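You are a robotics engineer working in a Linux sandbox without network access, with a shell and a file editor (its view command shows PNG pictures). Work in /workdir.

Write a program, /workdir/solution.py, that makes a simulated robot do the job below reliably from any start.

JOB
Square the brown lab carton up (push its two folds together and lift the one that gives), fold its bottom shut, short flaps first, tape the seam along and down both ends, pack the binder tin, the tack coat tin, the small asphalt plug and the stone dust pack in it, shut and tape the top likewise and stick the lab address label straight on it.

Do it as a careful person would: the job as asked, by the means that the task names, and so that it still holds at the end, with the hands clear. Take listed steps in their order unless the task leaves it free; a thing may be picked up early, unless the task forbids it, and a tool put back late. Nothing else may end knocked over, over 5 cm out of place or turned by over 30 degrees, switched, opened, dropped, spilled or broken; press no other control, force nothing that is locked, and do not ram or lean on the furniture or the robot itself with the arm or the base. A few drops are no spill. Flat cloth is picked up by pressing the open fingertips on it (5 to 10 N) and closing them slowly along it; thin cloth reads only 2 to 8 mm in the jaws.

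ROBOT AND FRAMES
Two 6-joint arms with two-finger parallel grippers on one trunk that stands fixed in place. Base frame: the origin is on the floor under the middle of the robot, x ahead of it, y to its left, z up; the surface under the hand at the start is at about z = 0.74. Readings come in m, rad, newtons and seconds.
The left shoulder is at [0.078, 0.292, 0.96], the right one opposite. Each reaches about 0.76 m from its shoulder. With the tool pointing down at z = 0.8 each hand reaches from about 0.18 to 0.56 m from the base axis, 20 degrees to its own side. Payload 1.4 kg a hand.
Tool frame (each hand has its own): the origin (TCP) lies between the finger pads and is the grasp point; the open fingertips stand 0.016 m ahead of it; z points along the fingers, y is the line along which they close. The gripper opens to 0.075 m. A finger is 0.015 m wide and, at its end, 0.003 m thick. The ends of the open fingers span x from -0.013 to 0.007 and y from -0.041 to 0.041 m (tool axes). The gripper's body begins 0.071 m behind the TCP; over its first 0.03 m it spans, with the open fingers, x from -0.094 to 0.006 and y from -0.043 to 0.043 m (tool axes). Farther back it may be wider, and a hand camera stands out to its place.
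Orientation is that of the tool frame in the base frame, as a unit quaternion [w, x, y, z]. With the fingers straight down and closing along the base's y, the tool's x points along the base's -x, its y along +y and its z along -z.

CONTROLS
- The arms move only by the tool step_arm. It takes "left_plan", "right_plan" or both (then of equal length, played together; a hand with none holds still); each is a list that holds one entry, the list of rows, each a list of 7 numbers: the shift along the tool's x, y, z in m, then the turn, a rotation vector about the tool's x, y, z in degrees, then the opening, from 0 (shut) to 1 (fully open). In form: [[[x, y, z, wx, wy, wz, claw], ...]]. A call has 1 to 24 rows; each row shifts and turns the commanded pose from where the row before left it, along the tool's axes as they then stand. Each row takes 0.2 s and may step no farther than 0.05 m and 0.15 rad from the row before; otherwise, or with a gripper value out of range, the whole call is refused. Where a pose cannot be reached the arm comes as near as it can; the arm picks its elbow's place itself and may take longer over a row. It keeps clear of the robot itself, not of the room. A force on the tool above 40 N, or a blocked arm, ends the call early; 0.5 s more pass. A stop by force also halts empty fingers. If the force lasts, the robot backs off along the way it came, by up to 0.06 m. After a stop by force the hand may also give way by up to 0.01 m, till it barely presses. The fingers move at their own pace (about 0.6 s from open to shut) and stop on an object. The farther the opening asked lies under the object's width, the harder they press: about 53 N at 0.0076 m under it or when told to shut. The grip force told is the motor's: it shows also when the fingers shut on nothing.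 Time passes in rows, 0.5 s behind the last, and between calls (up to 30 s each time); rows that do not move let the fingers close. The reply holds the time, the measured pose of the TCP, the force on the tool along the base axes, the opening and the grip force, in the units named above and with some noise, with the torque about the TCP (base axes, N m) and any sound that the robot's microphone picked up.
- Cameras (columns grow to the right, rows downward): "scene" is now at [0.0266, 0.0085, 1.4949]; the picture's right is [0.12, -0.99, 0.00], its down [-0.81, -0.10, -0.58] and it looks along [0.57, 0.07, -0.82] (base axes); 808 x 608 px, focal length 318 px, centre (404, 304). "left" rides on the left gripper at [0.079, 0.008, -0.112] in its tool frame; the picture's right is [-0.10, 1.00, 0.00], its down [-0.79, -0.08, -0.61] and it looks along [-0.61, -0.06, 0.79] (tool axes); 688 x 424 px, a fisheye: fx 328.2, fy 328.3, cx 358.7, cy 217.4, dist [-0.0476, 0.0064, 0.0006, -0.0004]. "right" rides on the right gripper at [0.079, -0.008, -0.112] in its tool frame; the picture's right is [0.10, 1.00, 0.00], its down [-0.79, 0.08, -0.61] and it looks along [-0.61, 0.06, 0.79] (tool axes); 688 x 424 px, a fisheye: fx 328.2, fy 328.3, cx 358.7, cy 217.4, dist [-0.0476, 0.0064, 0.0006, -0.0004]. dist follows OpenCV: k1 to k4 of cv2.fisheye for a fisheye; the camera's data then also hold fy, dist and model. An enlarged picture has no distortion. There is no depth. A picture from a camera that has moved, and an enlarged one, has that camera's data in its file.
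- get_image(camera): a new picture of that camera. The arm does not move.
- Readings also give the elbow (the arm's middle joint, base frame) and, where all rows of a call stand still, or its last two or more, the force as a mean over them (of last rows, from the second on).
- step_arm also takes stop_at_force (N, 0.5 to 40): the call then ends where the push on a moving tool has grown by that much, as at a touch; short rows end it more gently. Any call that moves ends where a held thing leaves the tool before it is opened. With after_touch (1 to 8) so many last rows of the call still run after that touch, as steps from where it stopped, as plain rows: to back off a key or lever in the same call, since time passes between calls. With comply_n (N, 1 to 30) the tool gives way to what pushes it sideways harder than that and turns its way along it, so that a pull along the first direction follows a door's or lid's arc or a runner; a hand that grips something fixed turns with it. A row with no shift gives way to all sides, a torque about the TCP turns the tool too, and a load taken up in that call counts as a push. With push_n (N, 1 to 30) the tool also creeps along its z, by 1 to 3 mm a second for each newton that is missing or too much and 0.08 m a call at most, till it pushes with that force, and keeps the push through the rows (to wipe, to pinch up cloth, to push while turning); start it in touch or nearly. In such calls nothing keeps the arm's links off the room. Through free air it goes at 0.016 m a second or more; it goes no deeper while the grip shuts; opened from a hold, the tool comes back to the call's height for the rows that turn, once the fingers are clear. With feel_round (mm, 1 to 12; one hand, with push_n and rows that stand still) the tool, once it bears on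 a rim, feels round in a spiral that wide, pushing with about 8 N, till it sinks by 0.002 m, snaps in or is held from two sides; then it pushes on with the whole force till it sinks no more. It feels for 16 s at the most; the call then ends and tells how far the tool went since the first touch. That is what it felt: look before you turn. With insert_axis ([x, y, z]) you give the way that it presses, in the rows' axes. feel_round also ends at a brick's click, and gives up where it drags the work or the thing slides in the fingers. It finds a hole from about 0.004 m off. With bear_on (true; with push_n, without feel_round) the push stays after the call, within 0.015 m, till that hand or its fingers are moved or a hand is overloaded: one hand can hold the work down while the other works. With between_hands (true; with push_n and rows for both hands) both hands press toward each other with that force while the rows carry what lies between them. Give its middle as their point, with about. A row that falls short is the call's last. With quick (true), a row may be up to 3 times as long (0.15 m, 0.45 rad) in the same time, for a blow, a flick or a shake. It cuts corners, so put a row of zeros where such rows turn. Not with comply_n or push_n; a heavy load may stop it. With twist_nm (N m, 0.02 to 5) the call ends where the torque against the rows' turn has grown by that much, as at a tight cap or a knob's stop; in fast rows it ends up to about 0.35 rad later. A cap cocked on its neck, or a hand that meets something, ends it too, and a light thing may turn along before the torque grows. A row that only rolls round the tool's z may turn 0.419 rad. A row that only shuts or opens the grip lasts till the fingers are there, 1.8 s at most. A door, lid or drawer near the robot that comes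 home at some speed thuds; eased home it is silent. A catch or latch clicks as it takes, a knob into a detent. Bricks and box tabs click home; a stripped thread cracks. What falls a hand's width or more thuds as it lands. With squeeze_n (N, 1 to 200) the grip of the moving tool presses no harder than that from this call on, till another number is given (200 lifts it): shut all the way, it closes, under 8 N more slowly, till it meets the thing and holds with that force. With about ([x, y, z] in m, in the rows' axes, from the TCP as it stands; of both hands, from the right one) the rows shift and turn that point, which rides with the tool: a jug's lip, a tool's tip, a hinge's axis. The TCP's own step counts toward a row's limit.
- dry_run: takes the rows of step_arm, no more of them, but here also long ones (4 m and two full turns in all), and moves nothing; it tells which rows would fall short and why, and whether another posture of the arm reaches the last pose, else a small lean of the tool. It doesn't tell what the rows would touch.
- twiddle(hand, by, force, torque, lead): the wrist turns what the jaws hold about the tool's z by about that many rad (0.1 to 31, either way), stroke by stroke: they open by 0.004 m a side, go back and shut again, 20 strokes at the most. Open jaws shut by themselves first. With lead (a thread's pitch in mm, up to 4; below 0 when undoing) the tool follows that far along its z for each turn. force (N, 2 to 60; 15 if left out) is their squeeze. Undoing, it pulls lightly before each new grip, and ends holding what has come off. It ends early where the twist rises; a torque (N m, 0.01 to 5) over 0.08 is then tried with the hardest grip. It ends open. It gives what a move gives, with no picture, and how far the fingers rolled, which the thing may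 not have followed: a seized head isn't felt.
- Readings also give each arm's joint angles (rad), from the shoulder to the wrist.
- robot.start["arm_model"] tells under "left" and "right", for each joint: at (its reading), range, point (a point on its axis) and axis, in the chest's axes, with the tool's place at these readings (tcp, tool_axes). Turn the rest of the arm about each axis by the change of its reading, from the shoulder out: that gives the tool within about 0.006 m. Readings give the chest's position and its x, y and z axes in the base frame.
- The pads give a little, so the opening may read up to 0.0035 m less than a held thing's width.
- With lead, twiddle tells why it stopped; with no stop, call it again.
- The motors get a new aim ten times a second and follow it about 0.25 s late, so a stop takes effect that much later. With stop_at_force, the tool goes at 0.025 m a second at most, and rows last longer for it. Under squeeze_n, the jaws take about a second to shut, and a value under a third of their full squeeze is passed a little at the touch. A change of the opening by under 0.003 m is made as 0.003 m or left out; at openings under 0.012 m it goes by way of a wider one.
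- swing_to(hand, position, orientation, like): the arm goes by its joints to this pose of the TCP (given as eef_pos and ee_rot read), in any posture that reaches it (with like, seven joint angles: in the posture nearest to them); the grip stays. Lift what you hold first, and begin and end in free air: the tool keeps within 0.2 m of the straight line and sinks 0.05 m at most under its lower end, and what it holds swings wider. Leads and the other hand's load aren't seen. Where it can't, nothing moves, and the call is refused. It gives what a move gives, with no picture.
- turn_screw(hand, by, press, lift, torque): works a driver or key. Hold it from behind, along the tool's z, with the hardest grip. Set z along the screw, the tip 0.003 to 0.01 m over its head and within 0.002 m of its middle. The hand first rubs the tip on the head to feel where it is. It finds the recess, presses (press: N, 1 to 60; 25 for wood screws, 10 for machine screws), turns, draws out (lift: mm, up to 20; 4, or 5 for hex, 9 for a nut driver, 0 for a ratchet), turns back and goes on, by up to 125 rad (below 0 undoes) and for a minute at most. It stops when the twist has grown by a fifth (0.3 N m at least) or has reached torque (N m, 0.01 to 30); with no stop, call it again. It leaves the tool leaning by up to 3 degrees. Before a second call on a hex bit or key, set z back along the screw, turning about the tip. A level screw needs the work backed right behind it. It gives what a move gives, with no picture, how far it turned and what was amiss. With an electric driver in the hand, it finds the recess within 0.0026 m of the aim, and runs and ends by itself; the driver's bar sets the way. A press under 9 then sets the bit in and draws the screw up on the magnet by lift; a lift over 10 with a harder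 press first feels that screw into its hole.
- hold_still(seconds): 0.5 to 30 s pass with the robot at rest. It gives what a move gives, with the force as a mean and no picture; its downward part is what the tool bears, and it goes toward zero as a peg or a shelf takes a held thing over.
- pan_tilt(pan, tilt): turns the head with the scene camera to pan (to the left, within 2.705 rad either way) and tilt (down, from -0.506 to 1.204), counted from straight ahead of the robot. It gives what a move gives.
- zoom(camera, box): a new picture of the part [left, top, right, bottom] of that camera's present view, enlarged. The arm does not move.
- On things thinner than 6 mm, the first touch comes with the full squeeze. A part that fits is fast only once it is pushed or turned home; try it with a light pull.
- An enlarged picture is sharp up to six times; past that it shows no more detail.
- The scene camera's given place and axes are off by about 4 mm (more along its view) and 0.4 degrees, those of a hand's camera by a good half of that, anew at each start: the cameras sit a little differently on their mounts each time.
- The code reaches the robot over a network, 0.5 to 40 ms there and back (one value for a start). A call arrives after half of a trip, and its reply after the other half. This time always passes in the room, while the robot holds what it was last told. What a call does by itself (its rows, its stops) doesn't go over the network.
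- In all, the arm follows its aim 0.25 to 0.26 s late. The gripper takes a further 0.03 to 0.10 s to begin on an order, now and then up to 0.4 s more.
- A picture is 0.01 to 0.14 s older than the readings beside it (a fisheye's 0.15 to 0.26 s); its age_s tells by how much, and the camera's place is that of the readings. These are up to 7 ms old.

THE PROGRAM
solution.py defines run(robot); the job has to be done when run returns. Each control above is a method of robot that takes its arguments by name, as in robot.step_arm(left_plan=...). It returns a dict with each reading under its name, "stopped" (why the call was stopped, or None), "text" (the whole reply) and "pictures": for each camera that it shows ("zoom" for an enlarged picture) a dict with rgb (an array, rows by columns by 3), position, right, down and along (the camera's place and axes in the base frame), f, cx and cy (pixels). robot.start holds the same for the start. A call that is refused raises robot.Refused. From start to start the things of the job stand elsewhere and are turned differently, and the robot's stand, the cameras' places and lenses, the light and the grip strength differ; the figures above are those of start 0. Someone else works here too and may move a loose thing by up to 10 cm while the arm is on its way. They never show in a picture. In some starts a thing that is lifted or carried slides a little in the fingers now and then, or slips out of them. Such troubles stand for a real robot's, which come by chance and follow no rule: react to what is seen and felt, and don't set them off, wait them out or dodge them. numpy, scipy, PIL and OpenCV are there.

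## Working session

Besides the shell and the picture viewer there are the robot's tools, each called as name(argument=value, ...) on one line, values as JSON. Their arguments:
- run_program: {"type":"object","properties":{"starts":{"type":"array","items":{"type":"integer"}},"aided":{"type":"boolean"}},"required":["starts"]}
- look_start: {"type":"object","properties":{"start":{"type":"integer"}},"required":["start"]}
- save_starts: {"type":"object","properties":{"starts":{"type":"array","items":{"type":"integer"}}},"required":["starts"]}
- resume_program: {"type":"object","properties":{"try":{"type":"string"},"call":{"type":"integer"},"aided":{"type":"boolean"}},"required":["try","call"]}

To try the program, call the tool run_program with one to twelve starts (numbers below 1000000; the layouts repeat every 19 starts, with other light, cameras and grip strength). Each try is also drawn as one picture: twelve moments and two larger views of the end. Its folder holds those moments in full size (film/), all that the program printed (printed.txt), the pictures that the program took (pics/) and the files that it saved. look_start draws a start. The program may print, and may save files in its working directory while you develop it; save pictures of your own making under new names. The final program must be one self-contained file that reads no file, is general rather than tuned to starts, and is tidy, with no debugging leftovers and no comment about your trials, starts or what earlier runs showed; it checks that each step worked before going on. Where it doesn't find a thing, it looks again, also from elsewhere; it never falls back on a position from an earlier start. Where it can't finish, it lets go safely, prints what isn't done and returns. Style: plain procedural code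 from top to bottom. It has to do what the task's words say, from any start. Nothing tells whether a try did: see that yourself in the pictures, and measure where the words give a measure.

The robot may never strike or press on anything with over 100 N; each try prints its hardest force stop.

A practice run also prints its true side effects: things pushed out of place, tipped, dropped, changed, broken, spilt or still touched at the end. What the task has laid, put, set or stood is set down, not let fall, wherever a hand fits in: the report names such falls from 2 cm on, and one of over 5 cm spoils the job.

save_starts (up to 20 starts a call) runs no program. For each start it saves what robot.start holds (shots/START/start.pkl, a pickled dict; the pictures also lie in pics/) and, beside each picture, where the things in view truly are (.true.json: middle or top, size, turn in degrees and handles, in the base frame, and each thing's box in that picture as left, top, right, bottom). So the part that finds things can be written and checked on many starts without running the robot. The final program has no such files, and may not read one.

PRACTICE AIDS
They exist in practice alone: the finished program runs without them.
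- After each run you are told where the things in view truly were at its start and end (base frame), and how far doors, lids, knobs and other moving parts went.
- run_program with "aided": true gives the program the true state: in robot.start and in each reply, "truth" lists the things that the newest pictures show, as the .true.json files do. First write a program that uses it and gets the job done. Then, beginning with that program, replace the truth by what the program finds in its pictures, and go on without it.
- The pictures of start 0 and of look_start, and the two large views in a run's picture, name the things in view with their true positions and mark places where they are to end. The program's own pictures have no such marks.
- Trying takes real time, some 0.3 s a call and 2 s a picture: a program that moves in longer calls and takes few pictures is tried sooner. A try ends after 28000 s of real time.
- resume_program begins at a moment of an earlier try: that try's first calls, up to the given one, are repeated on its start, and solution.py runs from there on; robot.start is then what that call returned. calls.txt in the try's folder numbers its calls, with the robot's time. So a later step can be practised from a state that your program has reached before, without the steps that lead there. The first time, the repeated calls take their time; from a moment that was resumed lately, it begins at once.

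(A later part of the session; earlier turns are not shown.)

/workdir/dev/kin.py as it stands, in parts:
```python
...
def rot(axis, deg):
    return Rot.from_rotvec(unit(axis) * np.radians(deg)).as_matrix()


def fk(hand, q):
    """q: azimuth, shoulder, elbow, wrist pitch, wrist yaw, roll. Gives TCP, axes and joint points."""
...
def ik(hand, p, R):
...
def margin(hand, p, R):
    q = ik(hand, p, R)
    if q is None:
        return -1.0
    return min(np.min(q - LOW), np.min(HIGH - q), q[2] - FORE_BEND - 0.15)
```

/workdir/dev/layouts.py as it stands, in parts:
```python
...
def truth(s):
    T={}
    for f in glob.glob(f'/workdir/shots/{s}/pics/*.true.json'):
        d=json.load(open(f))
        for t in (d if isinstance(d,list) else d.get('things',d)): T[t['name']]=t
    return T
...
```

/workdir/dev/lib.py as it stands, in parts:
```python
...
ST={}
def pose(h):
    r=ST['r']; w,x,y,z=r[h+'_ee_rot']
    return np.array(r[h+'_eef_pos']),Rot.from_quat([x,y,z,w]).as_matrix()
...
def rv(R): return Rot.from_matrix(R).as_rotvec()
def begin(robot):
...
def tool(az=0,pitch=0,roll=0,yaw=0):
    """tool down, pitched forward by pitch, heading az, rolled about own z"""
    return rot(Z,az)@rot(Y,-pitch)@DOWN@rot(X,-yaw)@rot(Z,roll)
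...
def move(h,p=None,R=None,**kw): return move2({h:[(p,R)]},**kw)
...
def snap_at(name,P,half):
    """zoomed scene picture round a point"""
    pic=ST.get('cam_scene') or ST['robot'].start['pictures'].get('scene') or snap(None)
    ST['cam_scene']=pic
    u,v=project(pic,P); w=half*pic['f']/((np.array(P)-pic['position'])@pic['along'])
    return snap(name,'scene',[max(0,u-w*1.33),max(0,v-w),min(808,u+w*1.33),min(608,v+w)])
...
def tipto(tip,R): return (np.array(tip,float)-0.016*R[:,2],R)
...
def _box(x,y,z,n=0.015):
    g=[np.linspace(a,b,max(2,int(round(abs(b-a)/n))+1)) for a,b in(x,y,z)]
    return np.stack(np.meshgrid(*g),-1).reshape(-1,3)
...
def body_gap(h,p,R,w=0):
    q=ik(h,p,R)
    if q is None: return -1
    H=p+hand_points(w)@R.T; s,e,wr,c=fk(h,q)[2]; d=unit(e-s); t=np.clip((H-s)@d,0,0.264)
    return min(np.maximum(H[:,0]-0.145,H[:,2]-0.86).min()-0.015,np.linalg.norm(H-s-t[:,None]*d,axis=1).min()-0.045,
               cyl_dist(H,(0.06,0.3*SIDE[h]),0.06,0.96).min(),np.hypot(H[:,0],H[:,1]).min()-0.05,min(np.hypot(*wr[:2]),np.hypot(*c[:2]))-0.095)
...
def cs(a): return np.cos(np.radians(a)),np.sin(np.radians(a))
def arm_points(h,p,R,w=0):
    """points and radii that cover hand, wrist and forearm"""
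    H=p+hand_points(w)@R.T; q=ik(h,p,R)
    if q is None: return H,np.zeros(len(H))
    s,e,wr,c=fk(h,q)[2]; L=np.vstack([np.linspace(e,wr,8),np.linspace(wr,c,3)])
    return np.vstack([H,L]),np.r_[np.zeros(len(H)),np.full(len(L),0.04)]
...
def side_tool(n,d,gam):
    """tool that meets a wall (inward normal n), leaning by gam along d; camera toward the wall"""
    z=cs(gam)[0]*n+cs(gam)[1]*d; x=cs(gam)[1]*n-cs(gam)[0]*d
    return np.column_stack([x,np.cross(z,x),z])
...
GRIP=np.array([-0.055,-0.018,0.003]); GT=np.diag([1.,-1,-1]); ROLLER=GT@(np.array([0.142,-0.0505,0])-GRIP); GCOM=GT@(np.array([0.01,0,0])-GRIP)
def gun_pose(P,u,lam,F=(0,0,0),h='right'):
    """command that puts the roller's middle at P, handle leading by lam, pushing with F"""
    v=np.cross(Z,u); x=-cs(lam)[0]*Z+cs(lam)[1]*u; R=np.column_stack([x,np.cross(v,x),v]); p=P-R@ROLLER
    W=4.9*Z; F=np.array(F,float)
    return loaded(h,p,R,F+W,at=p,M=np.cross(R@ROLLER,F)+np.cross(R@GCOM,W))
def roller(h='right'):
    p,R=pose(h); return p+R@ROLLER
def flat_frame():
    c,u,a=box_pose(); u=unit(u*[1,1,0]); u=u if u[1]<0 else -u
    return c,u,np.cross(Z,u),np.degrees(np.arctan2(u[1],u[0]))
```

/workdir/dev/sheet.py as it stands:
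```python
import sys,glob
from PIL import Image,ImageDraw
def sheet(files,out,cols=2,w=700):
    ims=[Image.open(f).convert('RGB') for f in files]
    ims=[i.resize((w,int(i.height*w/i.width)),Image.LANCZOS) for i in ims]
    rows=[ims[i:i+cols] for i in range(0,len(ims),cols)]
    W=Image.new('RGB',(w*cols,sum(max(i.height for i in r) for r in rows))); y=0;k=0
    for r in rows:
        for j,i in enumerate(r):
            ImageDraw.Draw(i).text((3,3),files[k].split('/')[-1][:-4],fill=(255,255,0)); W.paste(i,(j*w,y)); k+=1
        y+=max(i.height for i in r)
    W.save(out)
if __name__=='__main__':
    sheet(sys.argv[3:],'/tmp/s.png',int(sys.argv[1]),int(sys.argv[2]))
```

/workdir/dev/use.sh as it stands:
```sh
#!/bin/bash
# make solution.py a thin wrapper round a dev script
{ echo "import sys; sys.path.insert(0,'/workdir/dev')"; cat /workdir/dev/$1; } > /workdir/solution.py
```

run_program(starts=[9], aided=true)

```text
start 9: the program ran to its end; ended at 47 s after 26 calls; force stops 0; side effects: none; picture: runs/054_start9/film.png
truly, at the start (base frame, m): binder tin middle [0.692, 0.063, 0.758], turned -178.0 degrees; brown lab carton inside top [0.415, 0.135, 0.828], turned -90.0 degrees; tack coat tin middle [0.658, -0.103, 0.758], turned 163.0 degrees; small asphalt plug middle [0.718, -0.337, 0.759], turned -10.0 degrees; stone dust pack middle [0.635, 0.306, 0.757], turned -151.0 degrees; lab address label middle [0.455, 0.38, 0.815], turned -90.0 degrees; brown lab carton back bottom flap middle [0.366, -0.035, 0.752], turned to 0.0 degrees (shut 90.0, open 0.0); brown lab carton back wall middle [0.46, -0.035, 0.752], turned to 178.0 degrees (shut 90.0, open 0.0); brown lab carton left bottom flap middle [0.37, 0.175, 0.749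], turned to 0.0 degrees (shut 90.0, open 0.0); brown lab carton front bottom flap middle [0.366, 0.135, 0.742], turned to 0.0 degrees (shut 90.0, open 0.0); brown lab carton left wall middle [0.46, 0.175, 0.749], turned to 2.0 degrees (shut 90.0, open 0.0); label feeder middle [0.481, 0.38, 0.777], turned -90.0 degrees; brown lab carton back top flap middle [0.554, -0.035, 0.752], turned to 0.0 degrees (shut 90.0, open 0.0); red tape gun middle [0.466, -0.271, 0.769], turned 10.0 degrees; brown lab carton left top flap middle [0.55, 0.175, 0.749], turned to 0.0 degrees (shut 90.0, open 0.0); brown lab carton front top flap middle [0.554, 0.135, 0.742], turned to 0.0 degrees (shut 90.0, open 0.0)
truly, at the end (base frame, m): binder tin middle [0.692, 0.063, 0.758], turned -178.0 degrees; brown lab carton inside top [0.415, 0.135, 0.828], turned -90.0 degrees; tack coat tin middle [0.658, -0.103, 0.758], turned 163.0 degrees; small asphalt plug middle [0.718, -0.337, 0.759], turned -10.0 degrees; stone dust pack middle [0.635, 0.306, 0.757], turned -151.0 degrees; lab address label middle [0.455, 0.38, 0.815], turned -90.0 degrees; red tape gun middle [0.466, -0.271, 0.769], turned 10.0 degrees; brown lab carton left bottom flap middle [0.37, 0.175, 0.749], turned to 0.0 degrees (shut 90.0, open 0.0); brown lab carton front bottom flap middle [0.366, 0.135, 0.742], turned to 0.0 degrees (shut 90.0, open 0.0); brown lab carton left wall middle [0.46, 0.175, 0.749], turned to 2.0 degrees (shut 90.0, open 0.0); label feeder middle [0.481, 0.38, 0.777], turned -90.0 degrees; brown lab carton left top flap middle [0.55, 0.175, 0.749], turned to 0.0 degrees (shut 90.0, open 0.0); brown lab carton front top flap middle [0.554, 0.135, 0.742], turned to 0.0 degrees (shut 90.0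, open 0.0); brown lab carton back bottom flap middle [0.366, -0.035, 0.752], turned to 0.0 degrees (shut 90.0, open 0.0); brown lab carton back wall middle [0.46, -0.035, 0.752], turned to 178.0 degrees (shut 90.0, open 0.0); brown lab carton back top flap middle [0.554, -0.035, 0.752], turned to 0.0 degrees (shut 90.0, open 0.0)
truly, parts that move: brown lab carton back bottom flap turns from 90 (shut) to 0 (open) degrees: 0 at the start, 0 to 0 on the way, 0 at the end; brown lab carton back wall turns from 90 (shut) to 0 (open) degrees: 178 at the start, 178 to 178 on the way, 178 at the end; brown lab carton left bottom flap turns from 90 (shut) to 0 (open) degrees: 0 at the start, 0 to 0 on the way, 0 at the end; brown lab carton front bottom flap turns from 90 (shut) to 0 (open) degrees: 0 at the start, 0 to 0 on the way, 0 at the end; brown lab carton left wall turns from 90 (shut) to 0 (open) degrees: 2 at the start, 2 to 2 on the way, 2 at the end; brown lab carton back top flap turns from 90 (shut) to 0 (open) degrees: 0 at the start, 0 to 0 on the way, 0 at the end; brown lab carton left top flap turns from 90 (shut) to 0 (open) degrees: 0 at the start, 0 to 0 on the way, 0 at the end; brown lab carton front top flap turns from 90 (shut) to 0 (open) degrees: 0 at the start, 0 to 0 on the way, 0 at the end
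pitch60 touch e [0. 0. 0.] 0.0 er 0.0 dq [0. 0. 0. 0. 0. 0.] [-0.1, -0.7, 1.6] stopped in row 3 (right hand): the force on the tool changed by as much as was asked; the commanded pose now lies on the row's line, as far along as the tool got
pitch60 8 e [-0.0391  0.0188 -0.0506] 0.067 er 0.211 dq [ 0.001  0.043  0.03   0.14  -0.03  -0.024] [-0.4, 0.3, 7.1] 
pitch60 12 e [-0.0615  0.0298 -0.0714] 0.099 er 0.311 dq [ 0.002  0.065  0.046  0.202 -0.044 -0.036] [-0.1, -2.1, 12.7] 
pitch60 14 e [0. 0. 0.] 0.0 er 0.0 dq [0. 0. 0. 0. 0. 0.] [-0.3, 0.8, 0.2] stopped in row 3 (right hand): the arm was blocked (hand on something outside); the commanded pose is now the measured one
pitch45far touch e [0. 0. 0.] 0.0 er 0.0 dq [0. 0. 0. 0. 0. 0.] [-6.1, 2.1, 1.2] stopped in row 1 (right hand): the force on the tool changed by as much as was asked; the commanded pose now lies on the row's line, as far along as the tool got
pitch45far 8 e [-0.0456  0.0162 -0.0554] 0.074 er 0.201 dq [-0.001  0.056  0.035  0.11   0.005  0.001] [3.7, -1.3, 7.2] 
pitch45far 12 e [-0.0693  0.0269 -0.0779] 0.108 er 0.3 dq [0.003 0.085 0.047 0.168 0.003 0.002] [-6.4, 2.0, 10.7] 
pitch45far 14 e [0. 0. 0.] 0.0 er 0.0 dq [0. 0. 0. 0. 0. 0.] [-1.8, 0.8, -0.3] stopped in row 4 (right hand): the arm was blocked (hand on something outside); the commanded pose is now the measured one
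q4 0.1 e [-0.0153  0.007  -0.0109] 0.02 er 0.07 dq [ 0.001  0.005  0.009  0.057 -0.003 -0.001] [1.2, -1.8, 0.8] 
q4 0.14 e [-0.0205  0.0107 -0.0152] 0.028 er 0.095 dq [ 0.004  0.009  0.013  0.073 -0.002  0.002] [6.2, -1.8, -0.2] 
q4 0.18 e [-0.0262  0.0125 -0.0184] 0.034 er 0.113 dq [ 0.002  0.012  0.021  0.08  -0.    -0.002] [6.3, -2.3, -1.9] 
q4 0.22 e [-0.031   0.0146 -0.0211] 0.04 er 0.138 dq [0.001 0.016 0.018 0.103 0.001 0.002] [4.7, -1.2, 1.5] 
q4 0.26 e [-0.0349  0.0156 -0.0232] 0.045 er 0.152 dq [-0.001  0.021  0.021  0.11   0.004 -0.001] [1.8, -0.6, 2.8] 
q4 0.3 e [-0.0392  0.0186 -0.0255] 0.05 er 0.174 dq [ 0.003  0.027  0.02   0.127 -0.002  0.001] [3.4, -1.2, 2.7] 
q4 0.35 e [-0.0456  0.0202 -0.0277] 0.057 er 0.193 dq [ 0.     0.03   0.029  0.134 -0.001  0.001] [2.4, -1.9, 1.9] 
q4 0.4 e [-0.0519  0.0239 -0.0295] 0.064 er 0.221 dq [ 0.003  0.034  0.03   0.156 -0.002  0.001] [4.4, -2.2, 4.3]
```

```bash
cd /workdir
cat > dev/e27.py <<'E'
from lib import *
def run(robot):
    begin(robot); T=ST['truth']; h='right'; V=ST['V']; c,u=V['c'],V['u']; v=np.cross(Z,u)
    def rep(tag,pic=None):
        r=ST['r']
        if pic: snap_at(pic,c+0.08*u+0.05*Z,0.12)
        d=roller()-c; g=lambda n: T['brown lab carton '+n]['now']; p,R=pose(h); pc,Rc=ST['cmd'][h]
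        print(tag,r['time'],'roller',np.array([d@u,d@v,d@Z]).round(3),'lam',round(np.degrees(np.arcsin(R[:,0]@u))),'dq',(ik(h,pc,Rc)-ik(h,p,R)).round(2)[3:],'er',round(np.linalg.norm(rv(R@Rc.T)),2),'box',(flat_frame()[0]-c).round(3),g('front bottom flap'),g('back bottom flap'),r['stopped'] or '',*[l for l in r['text'].split('\n') if 'heard' in l])
        if r['stopped']: raise SystemExit
    P=lambda a,z: c+a*u+z*Z-0.004*v
    z0=-0.005
    move(h,*gun_pose(P(0.16,z0),u,-5),step=0.01); rep('near')
    move(h,*gun_pose(P(0.141,z0),u,-5,-4*u),step=0.006); rep('4N','a')
    for z in (0.01,0.025,0.04,0.055):
        move(h,*gun_pose(P(0.141,z),u,-5,-4*u+1*Z),step=0.004); rep('up','b' if z>0.05 else None)
    for a in (30,60,90):
        move(h,*gun_pose(P(0.129+0.012*cs(a)[0],0.055+0.012*cs(a)[1]),u,-5,-4*(cs(a)[0]*u+cs(a)[1]*Z)+1*(cs(a)[0]*Z-cs(a)[1]*u)),step=0.004); rep('corner','c%d'%a)
    for a in (0.1,0.07,0.04):
        move(h,*gun_pose(P(a,0.067),u,-5,-8*Z-2*u),step=0.006); rep('top','d%d'%(a*100))
E
dev/use.sh e27.py; python3 dev/mock.py dev/e27.py 052_start9 465.1 2>&1 | grep -E "MOCK|Error|Trace|!!"
```

```text
(no output)
```

resume_program(try="052_start9", call=321, aided=true)

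```text
start 9: the program ran to its end; ended at 487 s after 21 calls; force stops 0; side effects: lc carton back bottom is still touched; lc carton front bottom is still touched; lc gun is still touched; picture: runs/055_start9/film.png
truly, at the start (base frame, m): binder tin middle [0.692, 0.063, 0.758], turned -178.0 degrees; brown lab carton inside top [0.415, 0.135, 0.828], turned -90.0 degrees; tack coat tin middle [0.658, -0.103, 0.758], turned 163.0 degrees; small asphalt plug middle [0.718, -0.337, 0.759], turned -10.0 degrees; stone dust pack middle [0.635, 0.306, 0.757], turned -151.0 degrees; lab address label middle [0.455, 0.38, 0.815], turned -90.0 degrees; brown lab carton back bottom flap middle [0.366, -0.035, 0.752], turned to 0.0 degrees (shut 90.0, open 0.0); brown lab carton back wall middle [0.46, -0.035, 0.752], turned to 178.0 degrees (shut 90.0, open 0.0); brown lab carton left bottom flap middle [0.37, 0.175, 0.749], turned to 0.0 degrees (shut 90.0, open 0.0); brown lab carton front bottom flap middle [0.366, 0.135, 0.742], turned to 0.0 degrees (shut 90.0, open 0.0); brown lab carton left wall middle [0.46, 0.175, 0.749], turned to 2.0 degrees (shut 90.0, open 0.0); label feeder middle [0.481, 0.38, 0.777], turned -90.0 degrees; brown lab carton back top flap middle [0.554, -0.035, 0.752], turned to 0.0 degrees (shut 90.0, open 0.0); red tape gun middle [0.466, -0.271, 0.769], turned 10.0 degrees; brown lab carton left top flap middle [0.55, 0.175, 0.749], turned to 0.0 degrees (shut 90.0, open 0.0); brown lab carton front top flap middle [0.554, 0.135, 0.742], turned to 0.0 degrees (shut 90.0, open 0.0)
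truly, at the end (base frame, m): brown lab carton middle [0.336, -0.012, 0.876], turned -88.0 degrees; binder tin middle [0.692, 0.063, 0.758], turned -178.0 degrees; brown lab carton inside top [0.422, -0.009, 0.921], turned -88.0 degrees; tack coat tin middle [0.658, -0.103, 0.758], turned 163.0 degrees; small asphalt plug middle [0.718, -0.337, 0.759], turned -10.0 degrees; stone dust pack middle [0.635, 0.306, 0.757], turned -151.0 degrees; lab address label middle [0.455, 0.38, 0.815], turned -90.0 degrees; brown lab carton left bottom flap middle [0.419, 0.074, 0.914], turned to 102.5 degrees (shut 90.0, open 0.0); brown lab carton front bottom flap middle [0.379, -0.011, 0.926], turned to 90.8 degrees (shut 90.0, open 0.0); red tape gun middle [0.42, -0.112, 1.076], turned 78.0 degrees; brown lab carton back bottom flap middle [0.466, -0.012, 0.926], turned to 91.0 degrees (shut 90.0, open 0.0); brown lab carton left wall middle [0.419, 0.116, 0.876], turned to 88.8 degrees (shut 90.0, open 0.0); brown lab carton back wall middle [0.509, -0.01, 0.876], turned to 91.2 degrees (shut 90.0, open 0.0); brown lab carton right bottom flap middle [0.426, -0.097, 0.909], turned to 109.3 degrees (shut 90.0, open 0.0); brown lab carton left top flap middle [0.419, 0.116, 0.786], turned to -0.0 degrees (shut 90.0, open 0.0); brown lab carton front top flap middle [0.333, -0.012, 0.783], turned to -3.3 degrees (shut 90.0, open 0.0)
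truly, parts that move: brown lab carton back bottom flap turns from 90 (shut) to 0 (open) degrees: 0 at the start, 0 to 91 on the way, 91 at the end; brown lab carton back wall turns from 90 (shut) to 0 (open) degrees: 178 at the start, 91.2 to 178 on the way, 91.2 at the end; brown lab carton left bottom flap turns from 90 (shut) to 0 (open) degrees: 0 at the start, 0 to 102.5 on the way, 102.5 at the end; brown lab carton front bottom flap turns from 90 (shut) to 0 (open) degrees: 0 at the start, 0 to 90.8 on the way, 90.8 at the end; brown lab carton left wall turns from 90 (shut) to 0 (open) degrees: 2 at the start, 2 to 88.8 on the way, 88.8 at the end; brown lab carton back top flap turns from 90 (shut) to 0 (open) degrees: 0 at the start, 0 to 0 on the way, 0 at the end; brown lab carton left top flap turns from 90 (shut) to 0 (open) degrees: 0 at the start, 0 to 0 on the way, -0 at the end; brown lab carton front top flap turns from 90 (shut) to 0 (open) degrees: 0 at the start, -3.3 to 0 on the way, -3.3 at the end
near 466.5 roller [0.157 0.003 0.005] lam -6 dq [-0.09 -0.01 -0.02] er 0.13 box [0.001 0.    0.   ] 86.3 90.9 
4N 468.6 roller [0.132 0.003 0.005] lam -8 dq [-0.12  0.06  0.06] er 0.22 box [0.001 0.    0.   ] 86.3 90.9 
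up 470.9 roller [0.133 0.005 0.021] lam -7 dq [-0.13  0.06  0.08] er 0.26 box [0.001 0.    0.   ] 86.4 90.9  heard: rip
up 472.3 roller [0.133 0.006 0.038] lam -7 dq [-0.13  0.06  0.08] er 0.25 box [0.001 0.    0.   ] 86.4 90.9  heard: rip
up 473.6 roller [0.132 0.006 0.052] lam -7 dq [-0.13  0.06  0.08] er 0.25 box [0.001 0.    0.   ] 86.4 90.9  heard: rip
up 475.0 roller [0.102 0.007 0.087] lam -12 dq [-0.11  0.01  0.01] er 0.16 box [0.001 0.    0.   ] 86.5 90.9  heard: rip
corner 476.8 roller [ 0.097 -0.001  0.082] lam -12 dq [-0.07  0.   -0.01] er 0.11 box [0.001 0.    0.   ] 86.5 90.9 
corner 478.6 roller [ 0.1   -0.003  0.08 ] lam -11 dq [-0.03 -0.02 -0.04] er 0.05 box [0.001 0.    0.   ] 86.5 90.9 
corner 480.5 roller [ 0.11  -0.     0.078] lam -9 dq [ 0.   -0.01 -0.05] er 0.05 box [0.001 0.    0.   ] 86.9 90.9 
top 483.1 roller [ 0.086 -0.004  0.071] lam -7 dq [ 0.08 -0.   -0.04] er 0.13 box [0.003 0.001 0.   ] 90.8 91.0  heard: rip
top 485.3 roller [ 0.056 -0.005  0.071] lam -8 dq [ 0.06 -0.   -0.04] er 0.13 box [0.003 0.001 0.   ] 90.8 91.0  heard: rip
top 487.4 roller [ 0.027 -0.004  0.071] lam -7 dq [ 0.06 -0.   -0.03] er 0.13 box [0.003 0.001 0.   ] 90.8 91.0  heard: rip
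```

```bash
cd /workdir/runs/055_start9; python3 ../../dev/sheet.py 3 620 b.png c30.png c90.png d10.png d7.png d4.png
```

```text
(no output)
```

View /tmp/s.png

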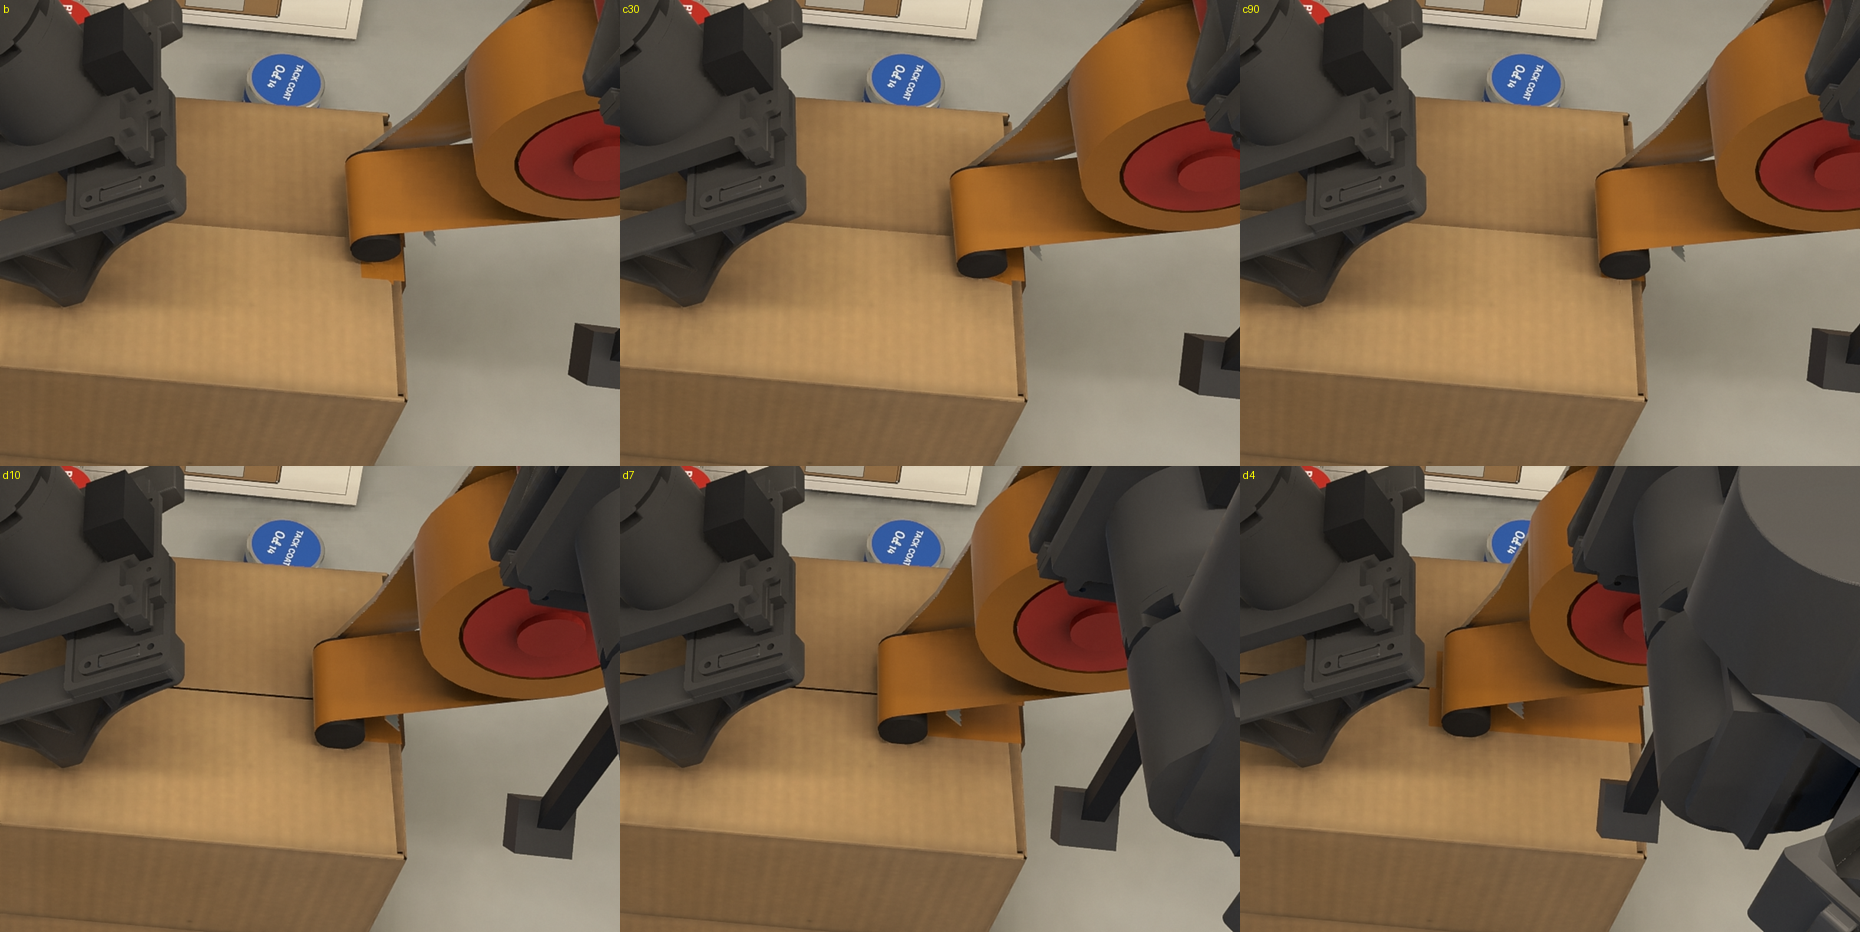

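```bash
cd /workdir
cat dev/layouts.py; python3 dev/layouts.py >/dev/null; python3 - <<'E'
import sys; sys.path.insert(0,'/workdir/dev')
from layouts import truth
import numpy as np
for s in range(19):
    T=truth(s); o=''
    for n,k in (('brown lab carton inside','in'),('red tape gun','gun'),('label feeder','feed'),('binder tin','bin'),('tack coat tin','tack'),('small asphalt plug','plug'),('stone dust pack','pack')):
        t=T.get(n)
        if t: p=t.get('centre',t.get('top')); o+=f" {k}({p[0]:.2f},{p[1]:.2f}"+(f",{t['yaw']:.0f})" if k in('in','gun','feed','pack') else ')')
    print(s,o)
E
```

```text
import json,glob,numpy as np,cv2
def truth(s):
    T={}
    for f in glob.glob(f'/workdir/shots/{s}/pics/*.true.json'):
        d=json.load(open(f))
        for t in (d if isinstance(d,list) else d.get('things',d)): T[t['name']]=t
    return T
if __name__=='__main__':
    S=300; ims=[]
    for s in range(19):
        T=truth(s); im=np.full((270,400,3),255,np.uint8)
        px=lambda p:(int(200-p[1]*S),int(265-p[0]*S))
        def box(c,yaw,a,b,col):
            u=np.array([np.cos(np.radians(yaw)),np.sin(np.radians(yaw))]); v=np.array([-u[1],u[0]])
            cv2.polylines(im,[np.array([px(np.array(c[:2])+i*u+j*v) for i,j in((a[0],b[0]),(a[1],b[0]),(a[1],b[1]),(a[0],b[1]))])],True,col,1)
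        for x in(0.2,0.4,0.6): cv2.line(im,px((x,0.66)),px((x,-0.66)),(225,225,225))
        cv2.line(im,px((0,0)),px((0.85,0)),(225,225,225))
        t=dict(T['brown lab carton inside']); a=np.radians(t['yaw']); t['centre']=np.array(t['top'][:2])+0.0445*np.array([-np.sin(a),np.cos(a)]); box(t['centre'],t['yaw'],(-0.125,0.295),(-0.135,0.135),(30,90,160)); box(t['centre'],t['yaw'],(-0.125,0.125),(-0.05,0.05),(30,90,160))
        t=T['label feeder']; box(t['centre'],t['yaw'],(-0.06,0.06),(-0.059,0.059),(0,0,0))
        t=T['lab address label']; box(t['centre'],t['yaw'],(-0.038,0.038),(-0.057,0.057),(150,150,150))
        t=T.get('red tape gun',dict(centre=np.zeros(3),yaw=0)); box(t['centre'],t['yaw'],(-0.153,-0.03),(-0.029,-0.007),(0,0,255)); a=np.radians(t['yaw']); G=np.array([[np.cos(a),-np.sin(a)],[np.sin(a),np.cos(a)]])
        cv2.circle(im,px(t['centre'][:2]+G@[0.036,0.009]),int(0.054*S),(0,120,255)); cv2.circle(im,px(t['centre'][:2]+G@[0.142,-0.05]),int(0.012*S),(0,0,0))
        for n,col in(('binder tin',(0,0,255)),('tack coat tin',(255,0,0)),('small asphalt plug',(0,0,0))): cv2.circle(im,px(T.get(n,dict(centre=[0,0]))['centre']),int(0.027*S),col,-1)
        t=T.get('stone dust pack',dict(centre=np.zeros(3),yaw=0)); box(t['centre'],t['yaw'],(-0.0375,0.0375),(-0.025,0.025),(0,160,0))
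        for y in(0.3,-0.3): cv2.circle(im,px((0.06,y)),4,(0,0,0),-1)
        cv2.putText(im,str(s),(5,20),0,0.6,(0,0,0),1); cv2.rectangle(im,(0,0),(399,269),(0,0,0))
        ims.append(im)
    ims.append(ims[0]*0+255)
    cv2.imwrite('/tmp/lay.png',np.vstack([np.hstack(ims[i:i+4]) for i in range(0,20,4)]))
0  in(0.40,0.12,-85) gun(0.50,-0.25,6) feed(0.41,0.37,-53) bin(0.66,-0.01) tack(0.73,-0.35) plug(0.76,-0.27) pack(0.67,0.18,155)
1  in(0.36,0.09,-90) gun(0.42,-0.32,10) feed(0.43,0.33,-90) bin(0.62,0.18) tack(0.63,-0.47) plug(0.70,-0.36) pack(0.68,0.32,-74)
2  in(0.27,0.18,-90) gun(0.32,-0.22,10) feed(0.33,0.43,-90) bin(0.49,0.14) tack(0.57,-0.21) plug(0.50,0.03) pack(0.53,0.23,-141)
3  in(0.27,0.06,-87) gun(0.32,-0.34,6) feed(0.33,0.29,-82) bin(0.54,0.12) tack(0.61,-0.47) plug(0.65,-0.34) pack(0.53,0.36,-125)
4  in(0.36,0.09,-90) feed(0.43,0.33,-90) bin(0.67,0.34) tack(0.69,-0.44) plug(0.62,0.05) pack(0.56,0.42,-168)
5  in(0.27,0.09,-90) gun(0.32,-0.32,10) feed(0.33,0.33,-90) bin(0.56,0.33) tack(0.54,-0.41) plug(0.52,-0.07) pack(0.44,0.46,95)
6  in(0.43,0.12,-63) gun(0.50,-0.23,9) feed(0.42,0.44,-88) bin(0.63,0.36) tack(0.76,-0.34) plug(0.66,0.18) pack(0.54,0.38,-13)
7  in(0.32,0.01,-74) gun(0.43,-0.36,9) feed(0.45,0.27,-97) bin(0.66,0.19) tack(0.54,-0.55) plug(0.68,-0.45) pack(0.71,0.27,6)
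8  in(0.27,0.00,-68) feed(0.28,0.31,-107) bin(0.52,0.07) tack(0.73,-0.37) plug(0.56,-0.05) pack(0.50,0.40,-98)
9  in(0.41,0.14,-90) gun(0.47,-0.27,10) feed(0.48,0.38,-90) bin(0.69,0.06) tack(0.66,-0.10) plug(0.72,-0.34) pack(0.64,0.31,-151)
10  in(0.28,0.21,-90) gun(0.32,-0.23,2) feed(0.32,0.42,-88) bin(0.35,0.55) tack(0.66,-0.29) plug(0.56,-0.19) pack(0.51,0.34,-96)
11  in(0.38,0.20,-111) gun(0.41,-0.21,10) feed(0.45,0.47,-57) bin(0.32,0.40) tack(0.72,-0.35) plug(0.70,-0.25) pack(0.63,0.57,8)
12  in(0.24,0.15,-84) gun(0.31,-0.26,8) feed(0.40,0.38,-95) bin(0.53,0.20) tack(0.54,-0.25) plug(0.53,0.10) pack(0.63,0.31,-11)
13  in(0.26,0.15,-78) feed(0.31,0.39,-126) bin(0.47,0.31) tack(0.55,-0.27) plug(0.52,0.14) pack(0.46,0.51,3)
14  in(0.27,-0.00,-90) gun(0.36,-0.39,8) feed(0.38,0.25,-98) bin(0.56,-0.02) tack(0.63,-0.57) plug(0.63,-0.37) pack(0.59,0.24,1)
15  in(0.33,0.14,-97) feed(0.46,0.44,-106) bin(0.57,0.14) tack(0.68,-0.22) plug(0.64,-0.42) pack(0.60,0.48,136)
16  in(0.36,0.14,-90) gun(0.42,-0.27,10) feed(0.43,0.38,-90) bin(0.31,0.41) tack(0.58,-0.42) plug(0.67,-0.26) pack(0.61,0.33,-176)
17  in(0.28,0.04,-88) feed(0.41,0.30,-55) bin(0.54,0.20) tack(0.45,-0.57) plug(0.57,0.06) pack(0.64,0.35,139)
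18  in(0.27,0.04,-90) gun(0.32,-0.37,10) feed(0.33,0.28,-90) bin(0.57,0.28) tack(0.53,-0.22) plug(0.57,-0.42) pack(0.45,0.36,159)
```

View /tmp/lay.png

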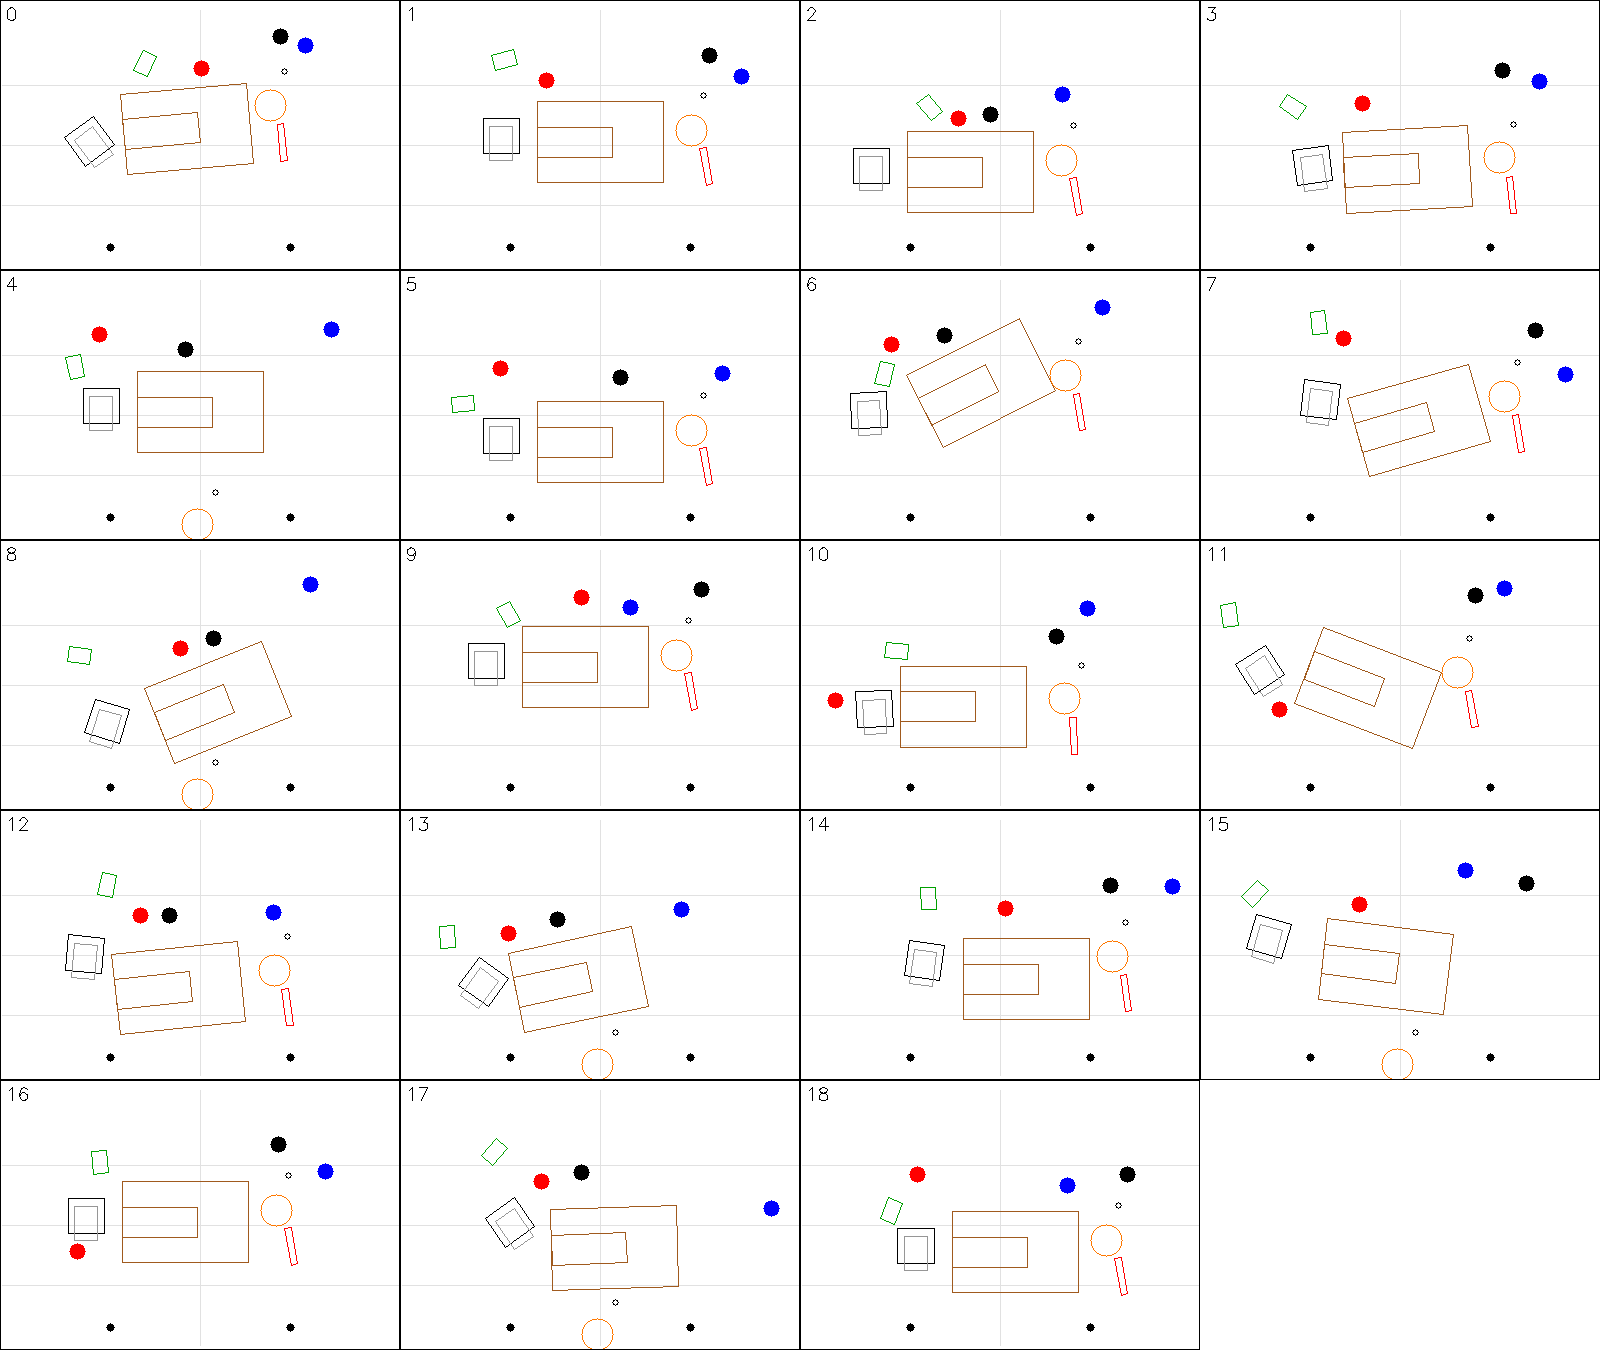

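```bash
cd /workdir; cat > dev/search_tape.py <<'E'
from lib import *
from scipy.spatial.distance import cdist
from lib import _box
a=np.linspace(0,2*np.pi,16,endpoint=False)
GP=np.vstack([_box((-0.153,-0.03),(-0.029,-0.007),(-0.018,0.018),0.02)]+[np.c_[x+r*np.cos(a),y+r*np.sin(a),z+0*a] for x,y,r in((0.036,0.009,0.054),(0.142,-0.05,0.012),(0.09,-0.035,0.02)) for z in(-0.029,0.029)])
GP=(GP-GRIP)@GT.T
def gp(P,u,lam):
    v=np.cross(Z,u); x=-cs(lam)[0]*Z+cs(lam)[1]*u; R=np.column_stack([x,np.cross(v,x),v]); return P-R@ROLLER,R
def full(h,p,R,w=0):
    A,r=arm_points(h,p,R,w); A=A[::3] if False else A; q=ik(h,p,R); s,e=fk(h,q)[2][:2]
    A=np.vstack([A[:-11:4],A[-11:],np.linspace(s,e,6)]); r=np.r_[r[:-11:4],r[-11:],np.full(6,0.045)]
    if h=='right': A=np.vstack([A,p+GP@R.T]); r=np.r_[r,np.zeros(len(GP))]
    return A,r
def gap(a,b): return (cdist(a[0],b[0])-a[1][:,None]-b[1]).min()
def path(c,u,top):
    P=lambda a,z:np.array([*c,top])+a*u+z*Z
    return [(P(0.17,-0.055),-5),(P(0.141,0),-5),(P(0.03,0.012),-5),(P(-0.05,0.012),20),(P(-0.129,0.012),50),(P(-0.141,-0.055),55),(P(-0.141,-0.055),25),(P(-0.17,-0.03),25)]
def rate(c,th,top,left=True):
    u=np.array([*cs(th-90),0]); v=np.cross(Z,u); W=[gp(P,u,l) for P,l in path(c,u,top)]
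    m=min(margin('right',*w) for w in W)
    if m<0.05: return (m,)
    b=min(body_gap('right',*w,0.02) for w in W)
    G=np.vstack([w[0]+GP@w[1].T for w in W]); b=min(b,np.maximum(G[:,0]-0.145,G[:,2]-0.86).min(),np.hypot(G[:,0],G[:,1]).min()-0.06)
    if b<0 or not left: return m,b
    F=[full('right',*w,0.02) for w in W]; C=np.array([*c,top]); best=(-1,)
    for a in(0.09,0.04,-0.02):
        P=C+a*u+0.06*v; az=np.degrees(np.arctan2(P[1]-0.3,P[0]-0.06))
        for pitch in(15,30):
            for yaw in(-30,0,30):
                for roll in(-90,0,90):
                    w=tipto(P,tool(az,pitch,roll,yaw))
                    if margin('left',*w)<0.1 or body_gap('left',*w)<0: continue
                    L=full('left',*w); g=min(gap(L,f) for f in F[2:])
                    if g>best[0]: best=(g,a,pitch,yaw,roll)
    w=tipto(C-0.09*u,side_tool(u,-Z,60)@rot(Z,180)); ms=margin('left',*w)
    return m,b,best,ms,(min(gap(full('left',*w,0.075),f) for f in F[:3]) if ms>0 else -1)
if __name__=='__main__':
  for top in(0.931,0.85):
    for cx in(0.32,0.38,0.45):
        print('top',top,'cx',cx)
        for th in(0,20,35,50,65,80):
            s='%3d '%th
            for cy in(-0.3,-0.22,-0.15,-0.08,0.0):
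                r=rate((cx,cy),th,top); s+=('| %5.2f'%r[0]+(' %5.2f'%r[1] if len(r)>1 else '')+(' h%5.2f s%5.2f'%(r[2][0],r[4]) if len(r)>2 else '')).ljust(28)
            print(s)
E
cd dev; time python3 search_tape.py
```

```text
top 0.931 cx 0.32
  0 |  0.24  0.05 h-1.00 s-1.00 |  0.19  0.04 h-0.03 s 0.09 |  0.16  0.04 h-0.03 s 0.09 |  0.13  0.04 h-0.03 s 0.09 | -1.00                     
 20 |  0.20 -0.04               |  0.29 -0.04               |  0.29 -0.04               |  0.30 -0.02               |  0.30  0.01 h-0.03 s 0.09 
 35 |  0.08 -0.01               |  0.25 -0.05               |  0.38 -0.08               |  0.42 -0.08               |  0.44 -0.04               
 50 | -1.50                     |  0.12 -0.04               |  0.30 -0.04               |  0.47 -0.07               |  0.59 -0.08               
 65 | -1.32                     | -0.12                     |  0.09 -0.06               |  0.28 -0.05               |  0.49 -0.06               
 80 | -1.42                     | -1.33                     | -0.13                     |  0.03                     |  0.22 -0.05               
top 0.931 cx 0.38
  0 |  0.40  0.08 h-1.00 s-1.00 |  0.32  0.08 h-1.00 s 0.09 |  0.27  0.08 h-0.04 s 0.09 |  0.24  0.08 h-0.03 s 0.09 | -1.00                     
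 20 |  0.32  0.01 h-1.00 s-1.00 |  0.47  0.02 h-0.03 s 0.09 |  0.44  0.01 h-0.03 s 0.09 |  0.42  0.03 h-0.03 s 0.09 |  0.41  0.06 h-0.04 s 0.09 
 35 |  0.09  0.03 h-1.00 s-1.00 |  0.32 -0.02               |  0.49 -0.04               |  0.57 -0.04               |  0.57  0.00 h-0.03 s 0.09 
 50 | -0.01                     |  0.08 -0.01               |  0.29 -0.04               |  0.48 -0.07               |  0.58 -0.06               
 65 | -1.47                     | -0.01                     |  0.03                     |  0.21 -0.04               |  0.49 -0.07               
 80 | -1.21                     | -1.52                     | -0.27                     | -0.01                     |  0.16 -0.05               
top 0.931 cx 0.45
  0 |  0.57  0.11 h-1.00 s-1.00 |  0.47  0.11 h-1.00 s-1.00 |  0.40  0.11 h-1.00 s 0.09 |  0.35  0.11 h-0.05 s 0.09 | -1.00                     
 20 |  0.42  0.08 h-1.00 s-1.00 |  0.53  0.07 h-1.00 s 0.09 |  0.61  0.07 h-0.03 s 0.09 |  0.57  0.08 h-0.03 s 0.09 |  0.53  0.08 h-0.03 s 0.09 
 35 |  0.13  0.07 h-1.00 s-1.00 |  0.38  0.02 h-1.00 s 0.09 |  0.51  0.03 h-0.01 s 0.09 |  0.60  0.02 h-0.03 s 0.09 |  0.72  0.05 h-0.03 s 0.09 
 50 | -0.01                     |  0.08  0.05 h 0.00 s 0.09 |  0.29  0.01 h 0.01 s 0.09 |  0.49 -0.02               |  0.58 -0.01               
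 65 | -1.22                     | -0.05                     |  0.02                     |  0.21  0.01 h 0.03 s 0.09 |  0.49 -0.02               
 80 | -1.28                     | -1.24                     | -0.13                     | -0.00                     | -1.00                     
top 0.85 cx 0.32
  0 |  0.16  0.02 h-1.00 s 0.09 |  0.08  0.02 h-0.03 s 0.09 | -0.04                     | -0.05                     | -1.00                     
 20 | -0.06                     |  0.14 -0.04               |  0.22 -0.04               |  0.12 -0.02               |  0.11 -0.01               
 35 | -0.26                     | -0.04                     |  0.13 -0.08               |  0.30 -0.08               |  0.35 -0.04               
 50 | -1.18                     | -0.24                     | -0.06                     |  0.11 -0.07               |  0.30 -0.08               
 65 | -1.40                     | -0.73                     | -0.30                     | -0.11                     |  0.08 -0.06               
 80 | -1.12                     | -1.45                     | -1.00                     | -0.47                     | -0.16                     
top 0.85 cx 0.38
  0 |  0.21  0.03 h-1.00 s-1.00 |  0.20  0.03 h-0.03 s 0.09 |  0.07  0.03 h-0.03 s 0.09 |  0.03                     | -1.00                     
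 20 | -0.05                     |  0.15  0.01 h-0.01 s 0.09 |  0.32  0.01 h-0.02 s 0.09 |  0.32  0.01 h-0.01 s 0.09 |  0.31  0.01 h-0.02 s 0.09 
 35 | -0.31                     | -0.06                     |  0.12 -0.04               |  0.29 -0.04               |  0.46 -0.01               
 50 | -1.00                     | -0.33                     | -0.10                     |  0.08 -0.07               |  0.27 -0.06               
 65 | -1.16                     | -0.95                     | -0.46                     | -0.16                     |  0.04                     
 80 | -1.32                     | -1.20                     | -1.27                     | -0.99                     | -0.21                     
top 0.85 cx 0.45
  0 |  0.30  0.09 h-1.00 s-1.00 |  0.40  0.09 h-1.00 s 0.09 |  0.29  0.09 h-0.03 s 0.09 |  0.24  0.09 h-0.02 s 0.09 | -1.00                     
 20 |  0.01                     |  0.19  0.03 h-1.00 s 0.09 |  0.36  0.03 h-0.03 s 0.09 |  0.46  0.03 h-0.02 s 0.09 |  0.46  0.03 h-0.03 s 0.09 
 35 | -0.25                     | -0.03                     |  0.13  0.03 h-0.01 s 0.09 |  0.30  0.02 h-0.00 s 0.09 |  0.52  0.03 h-0.01 s 0.09 
 50 | -1.00                     | -0.33                     | -0.10                     |  0.08 -0.02               |  0.27 -0.01               
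 65 | -1.49                     | -1.10                     | -0.49                     | -0.17                     |  0.04                     
 80 | -1.00                     | -1.00                     | -1.20                     | -0.75                     | -0.20                     
real	0m3.449s
user	0m3.036s
sys	0m0.575s
```

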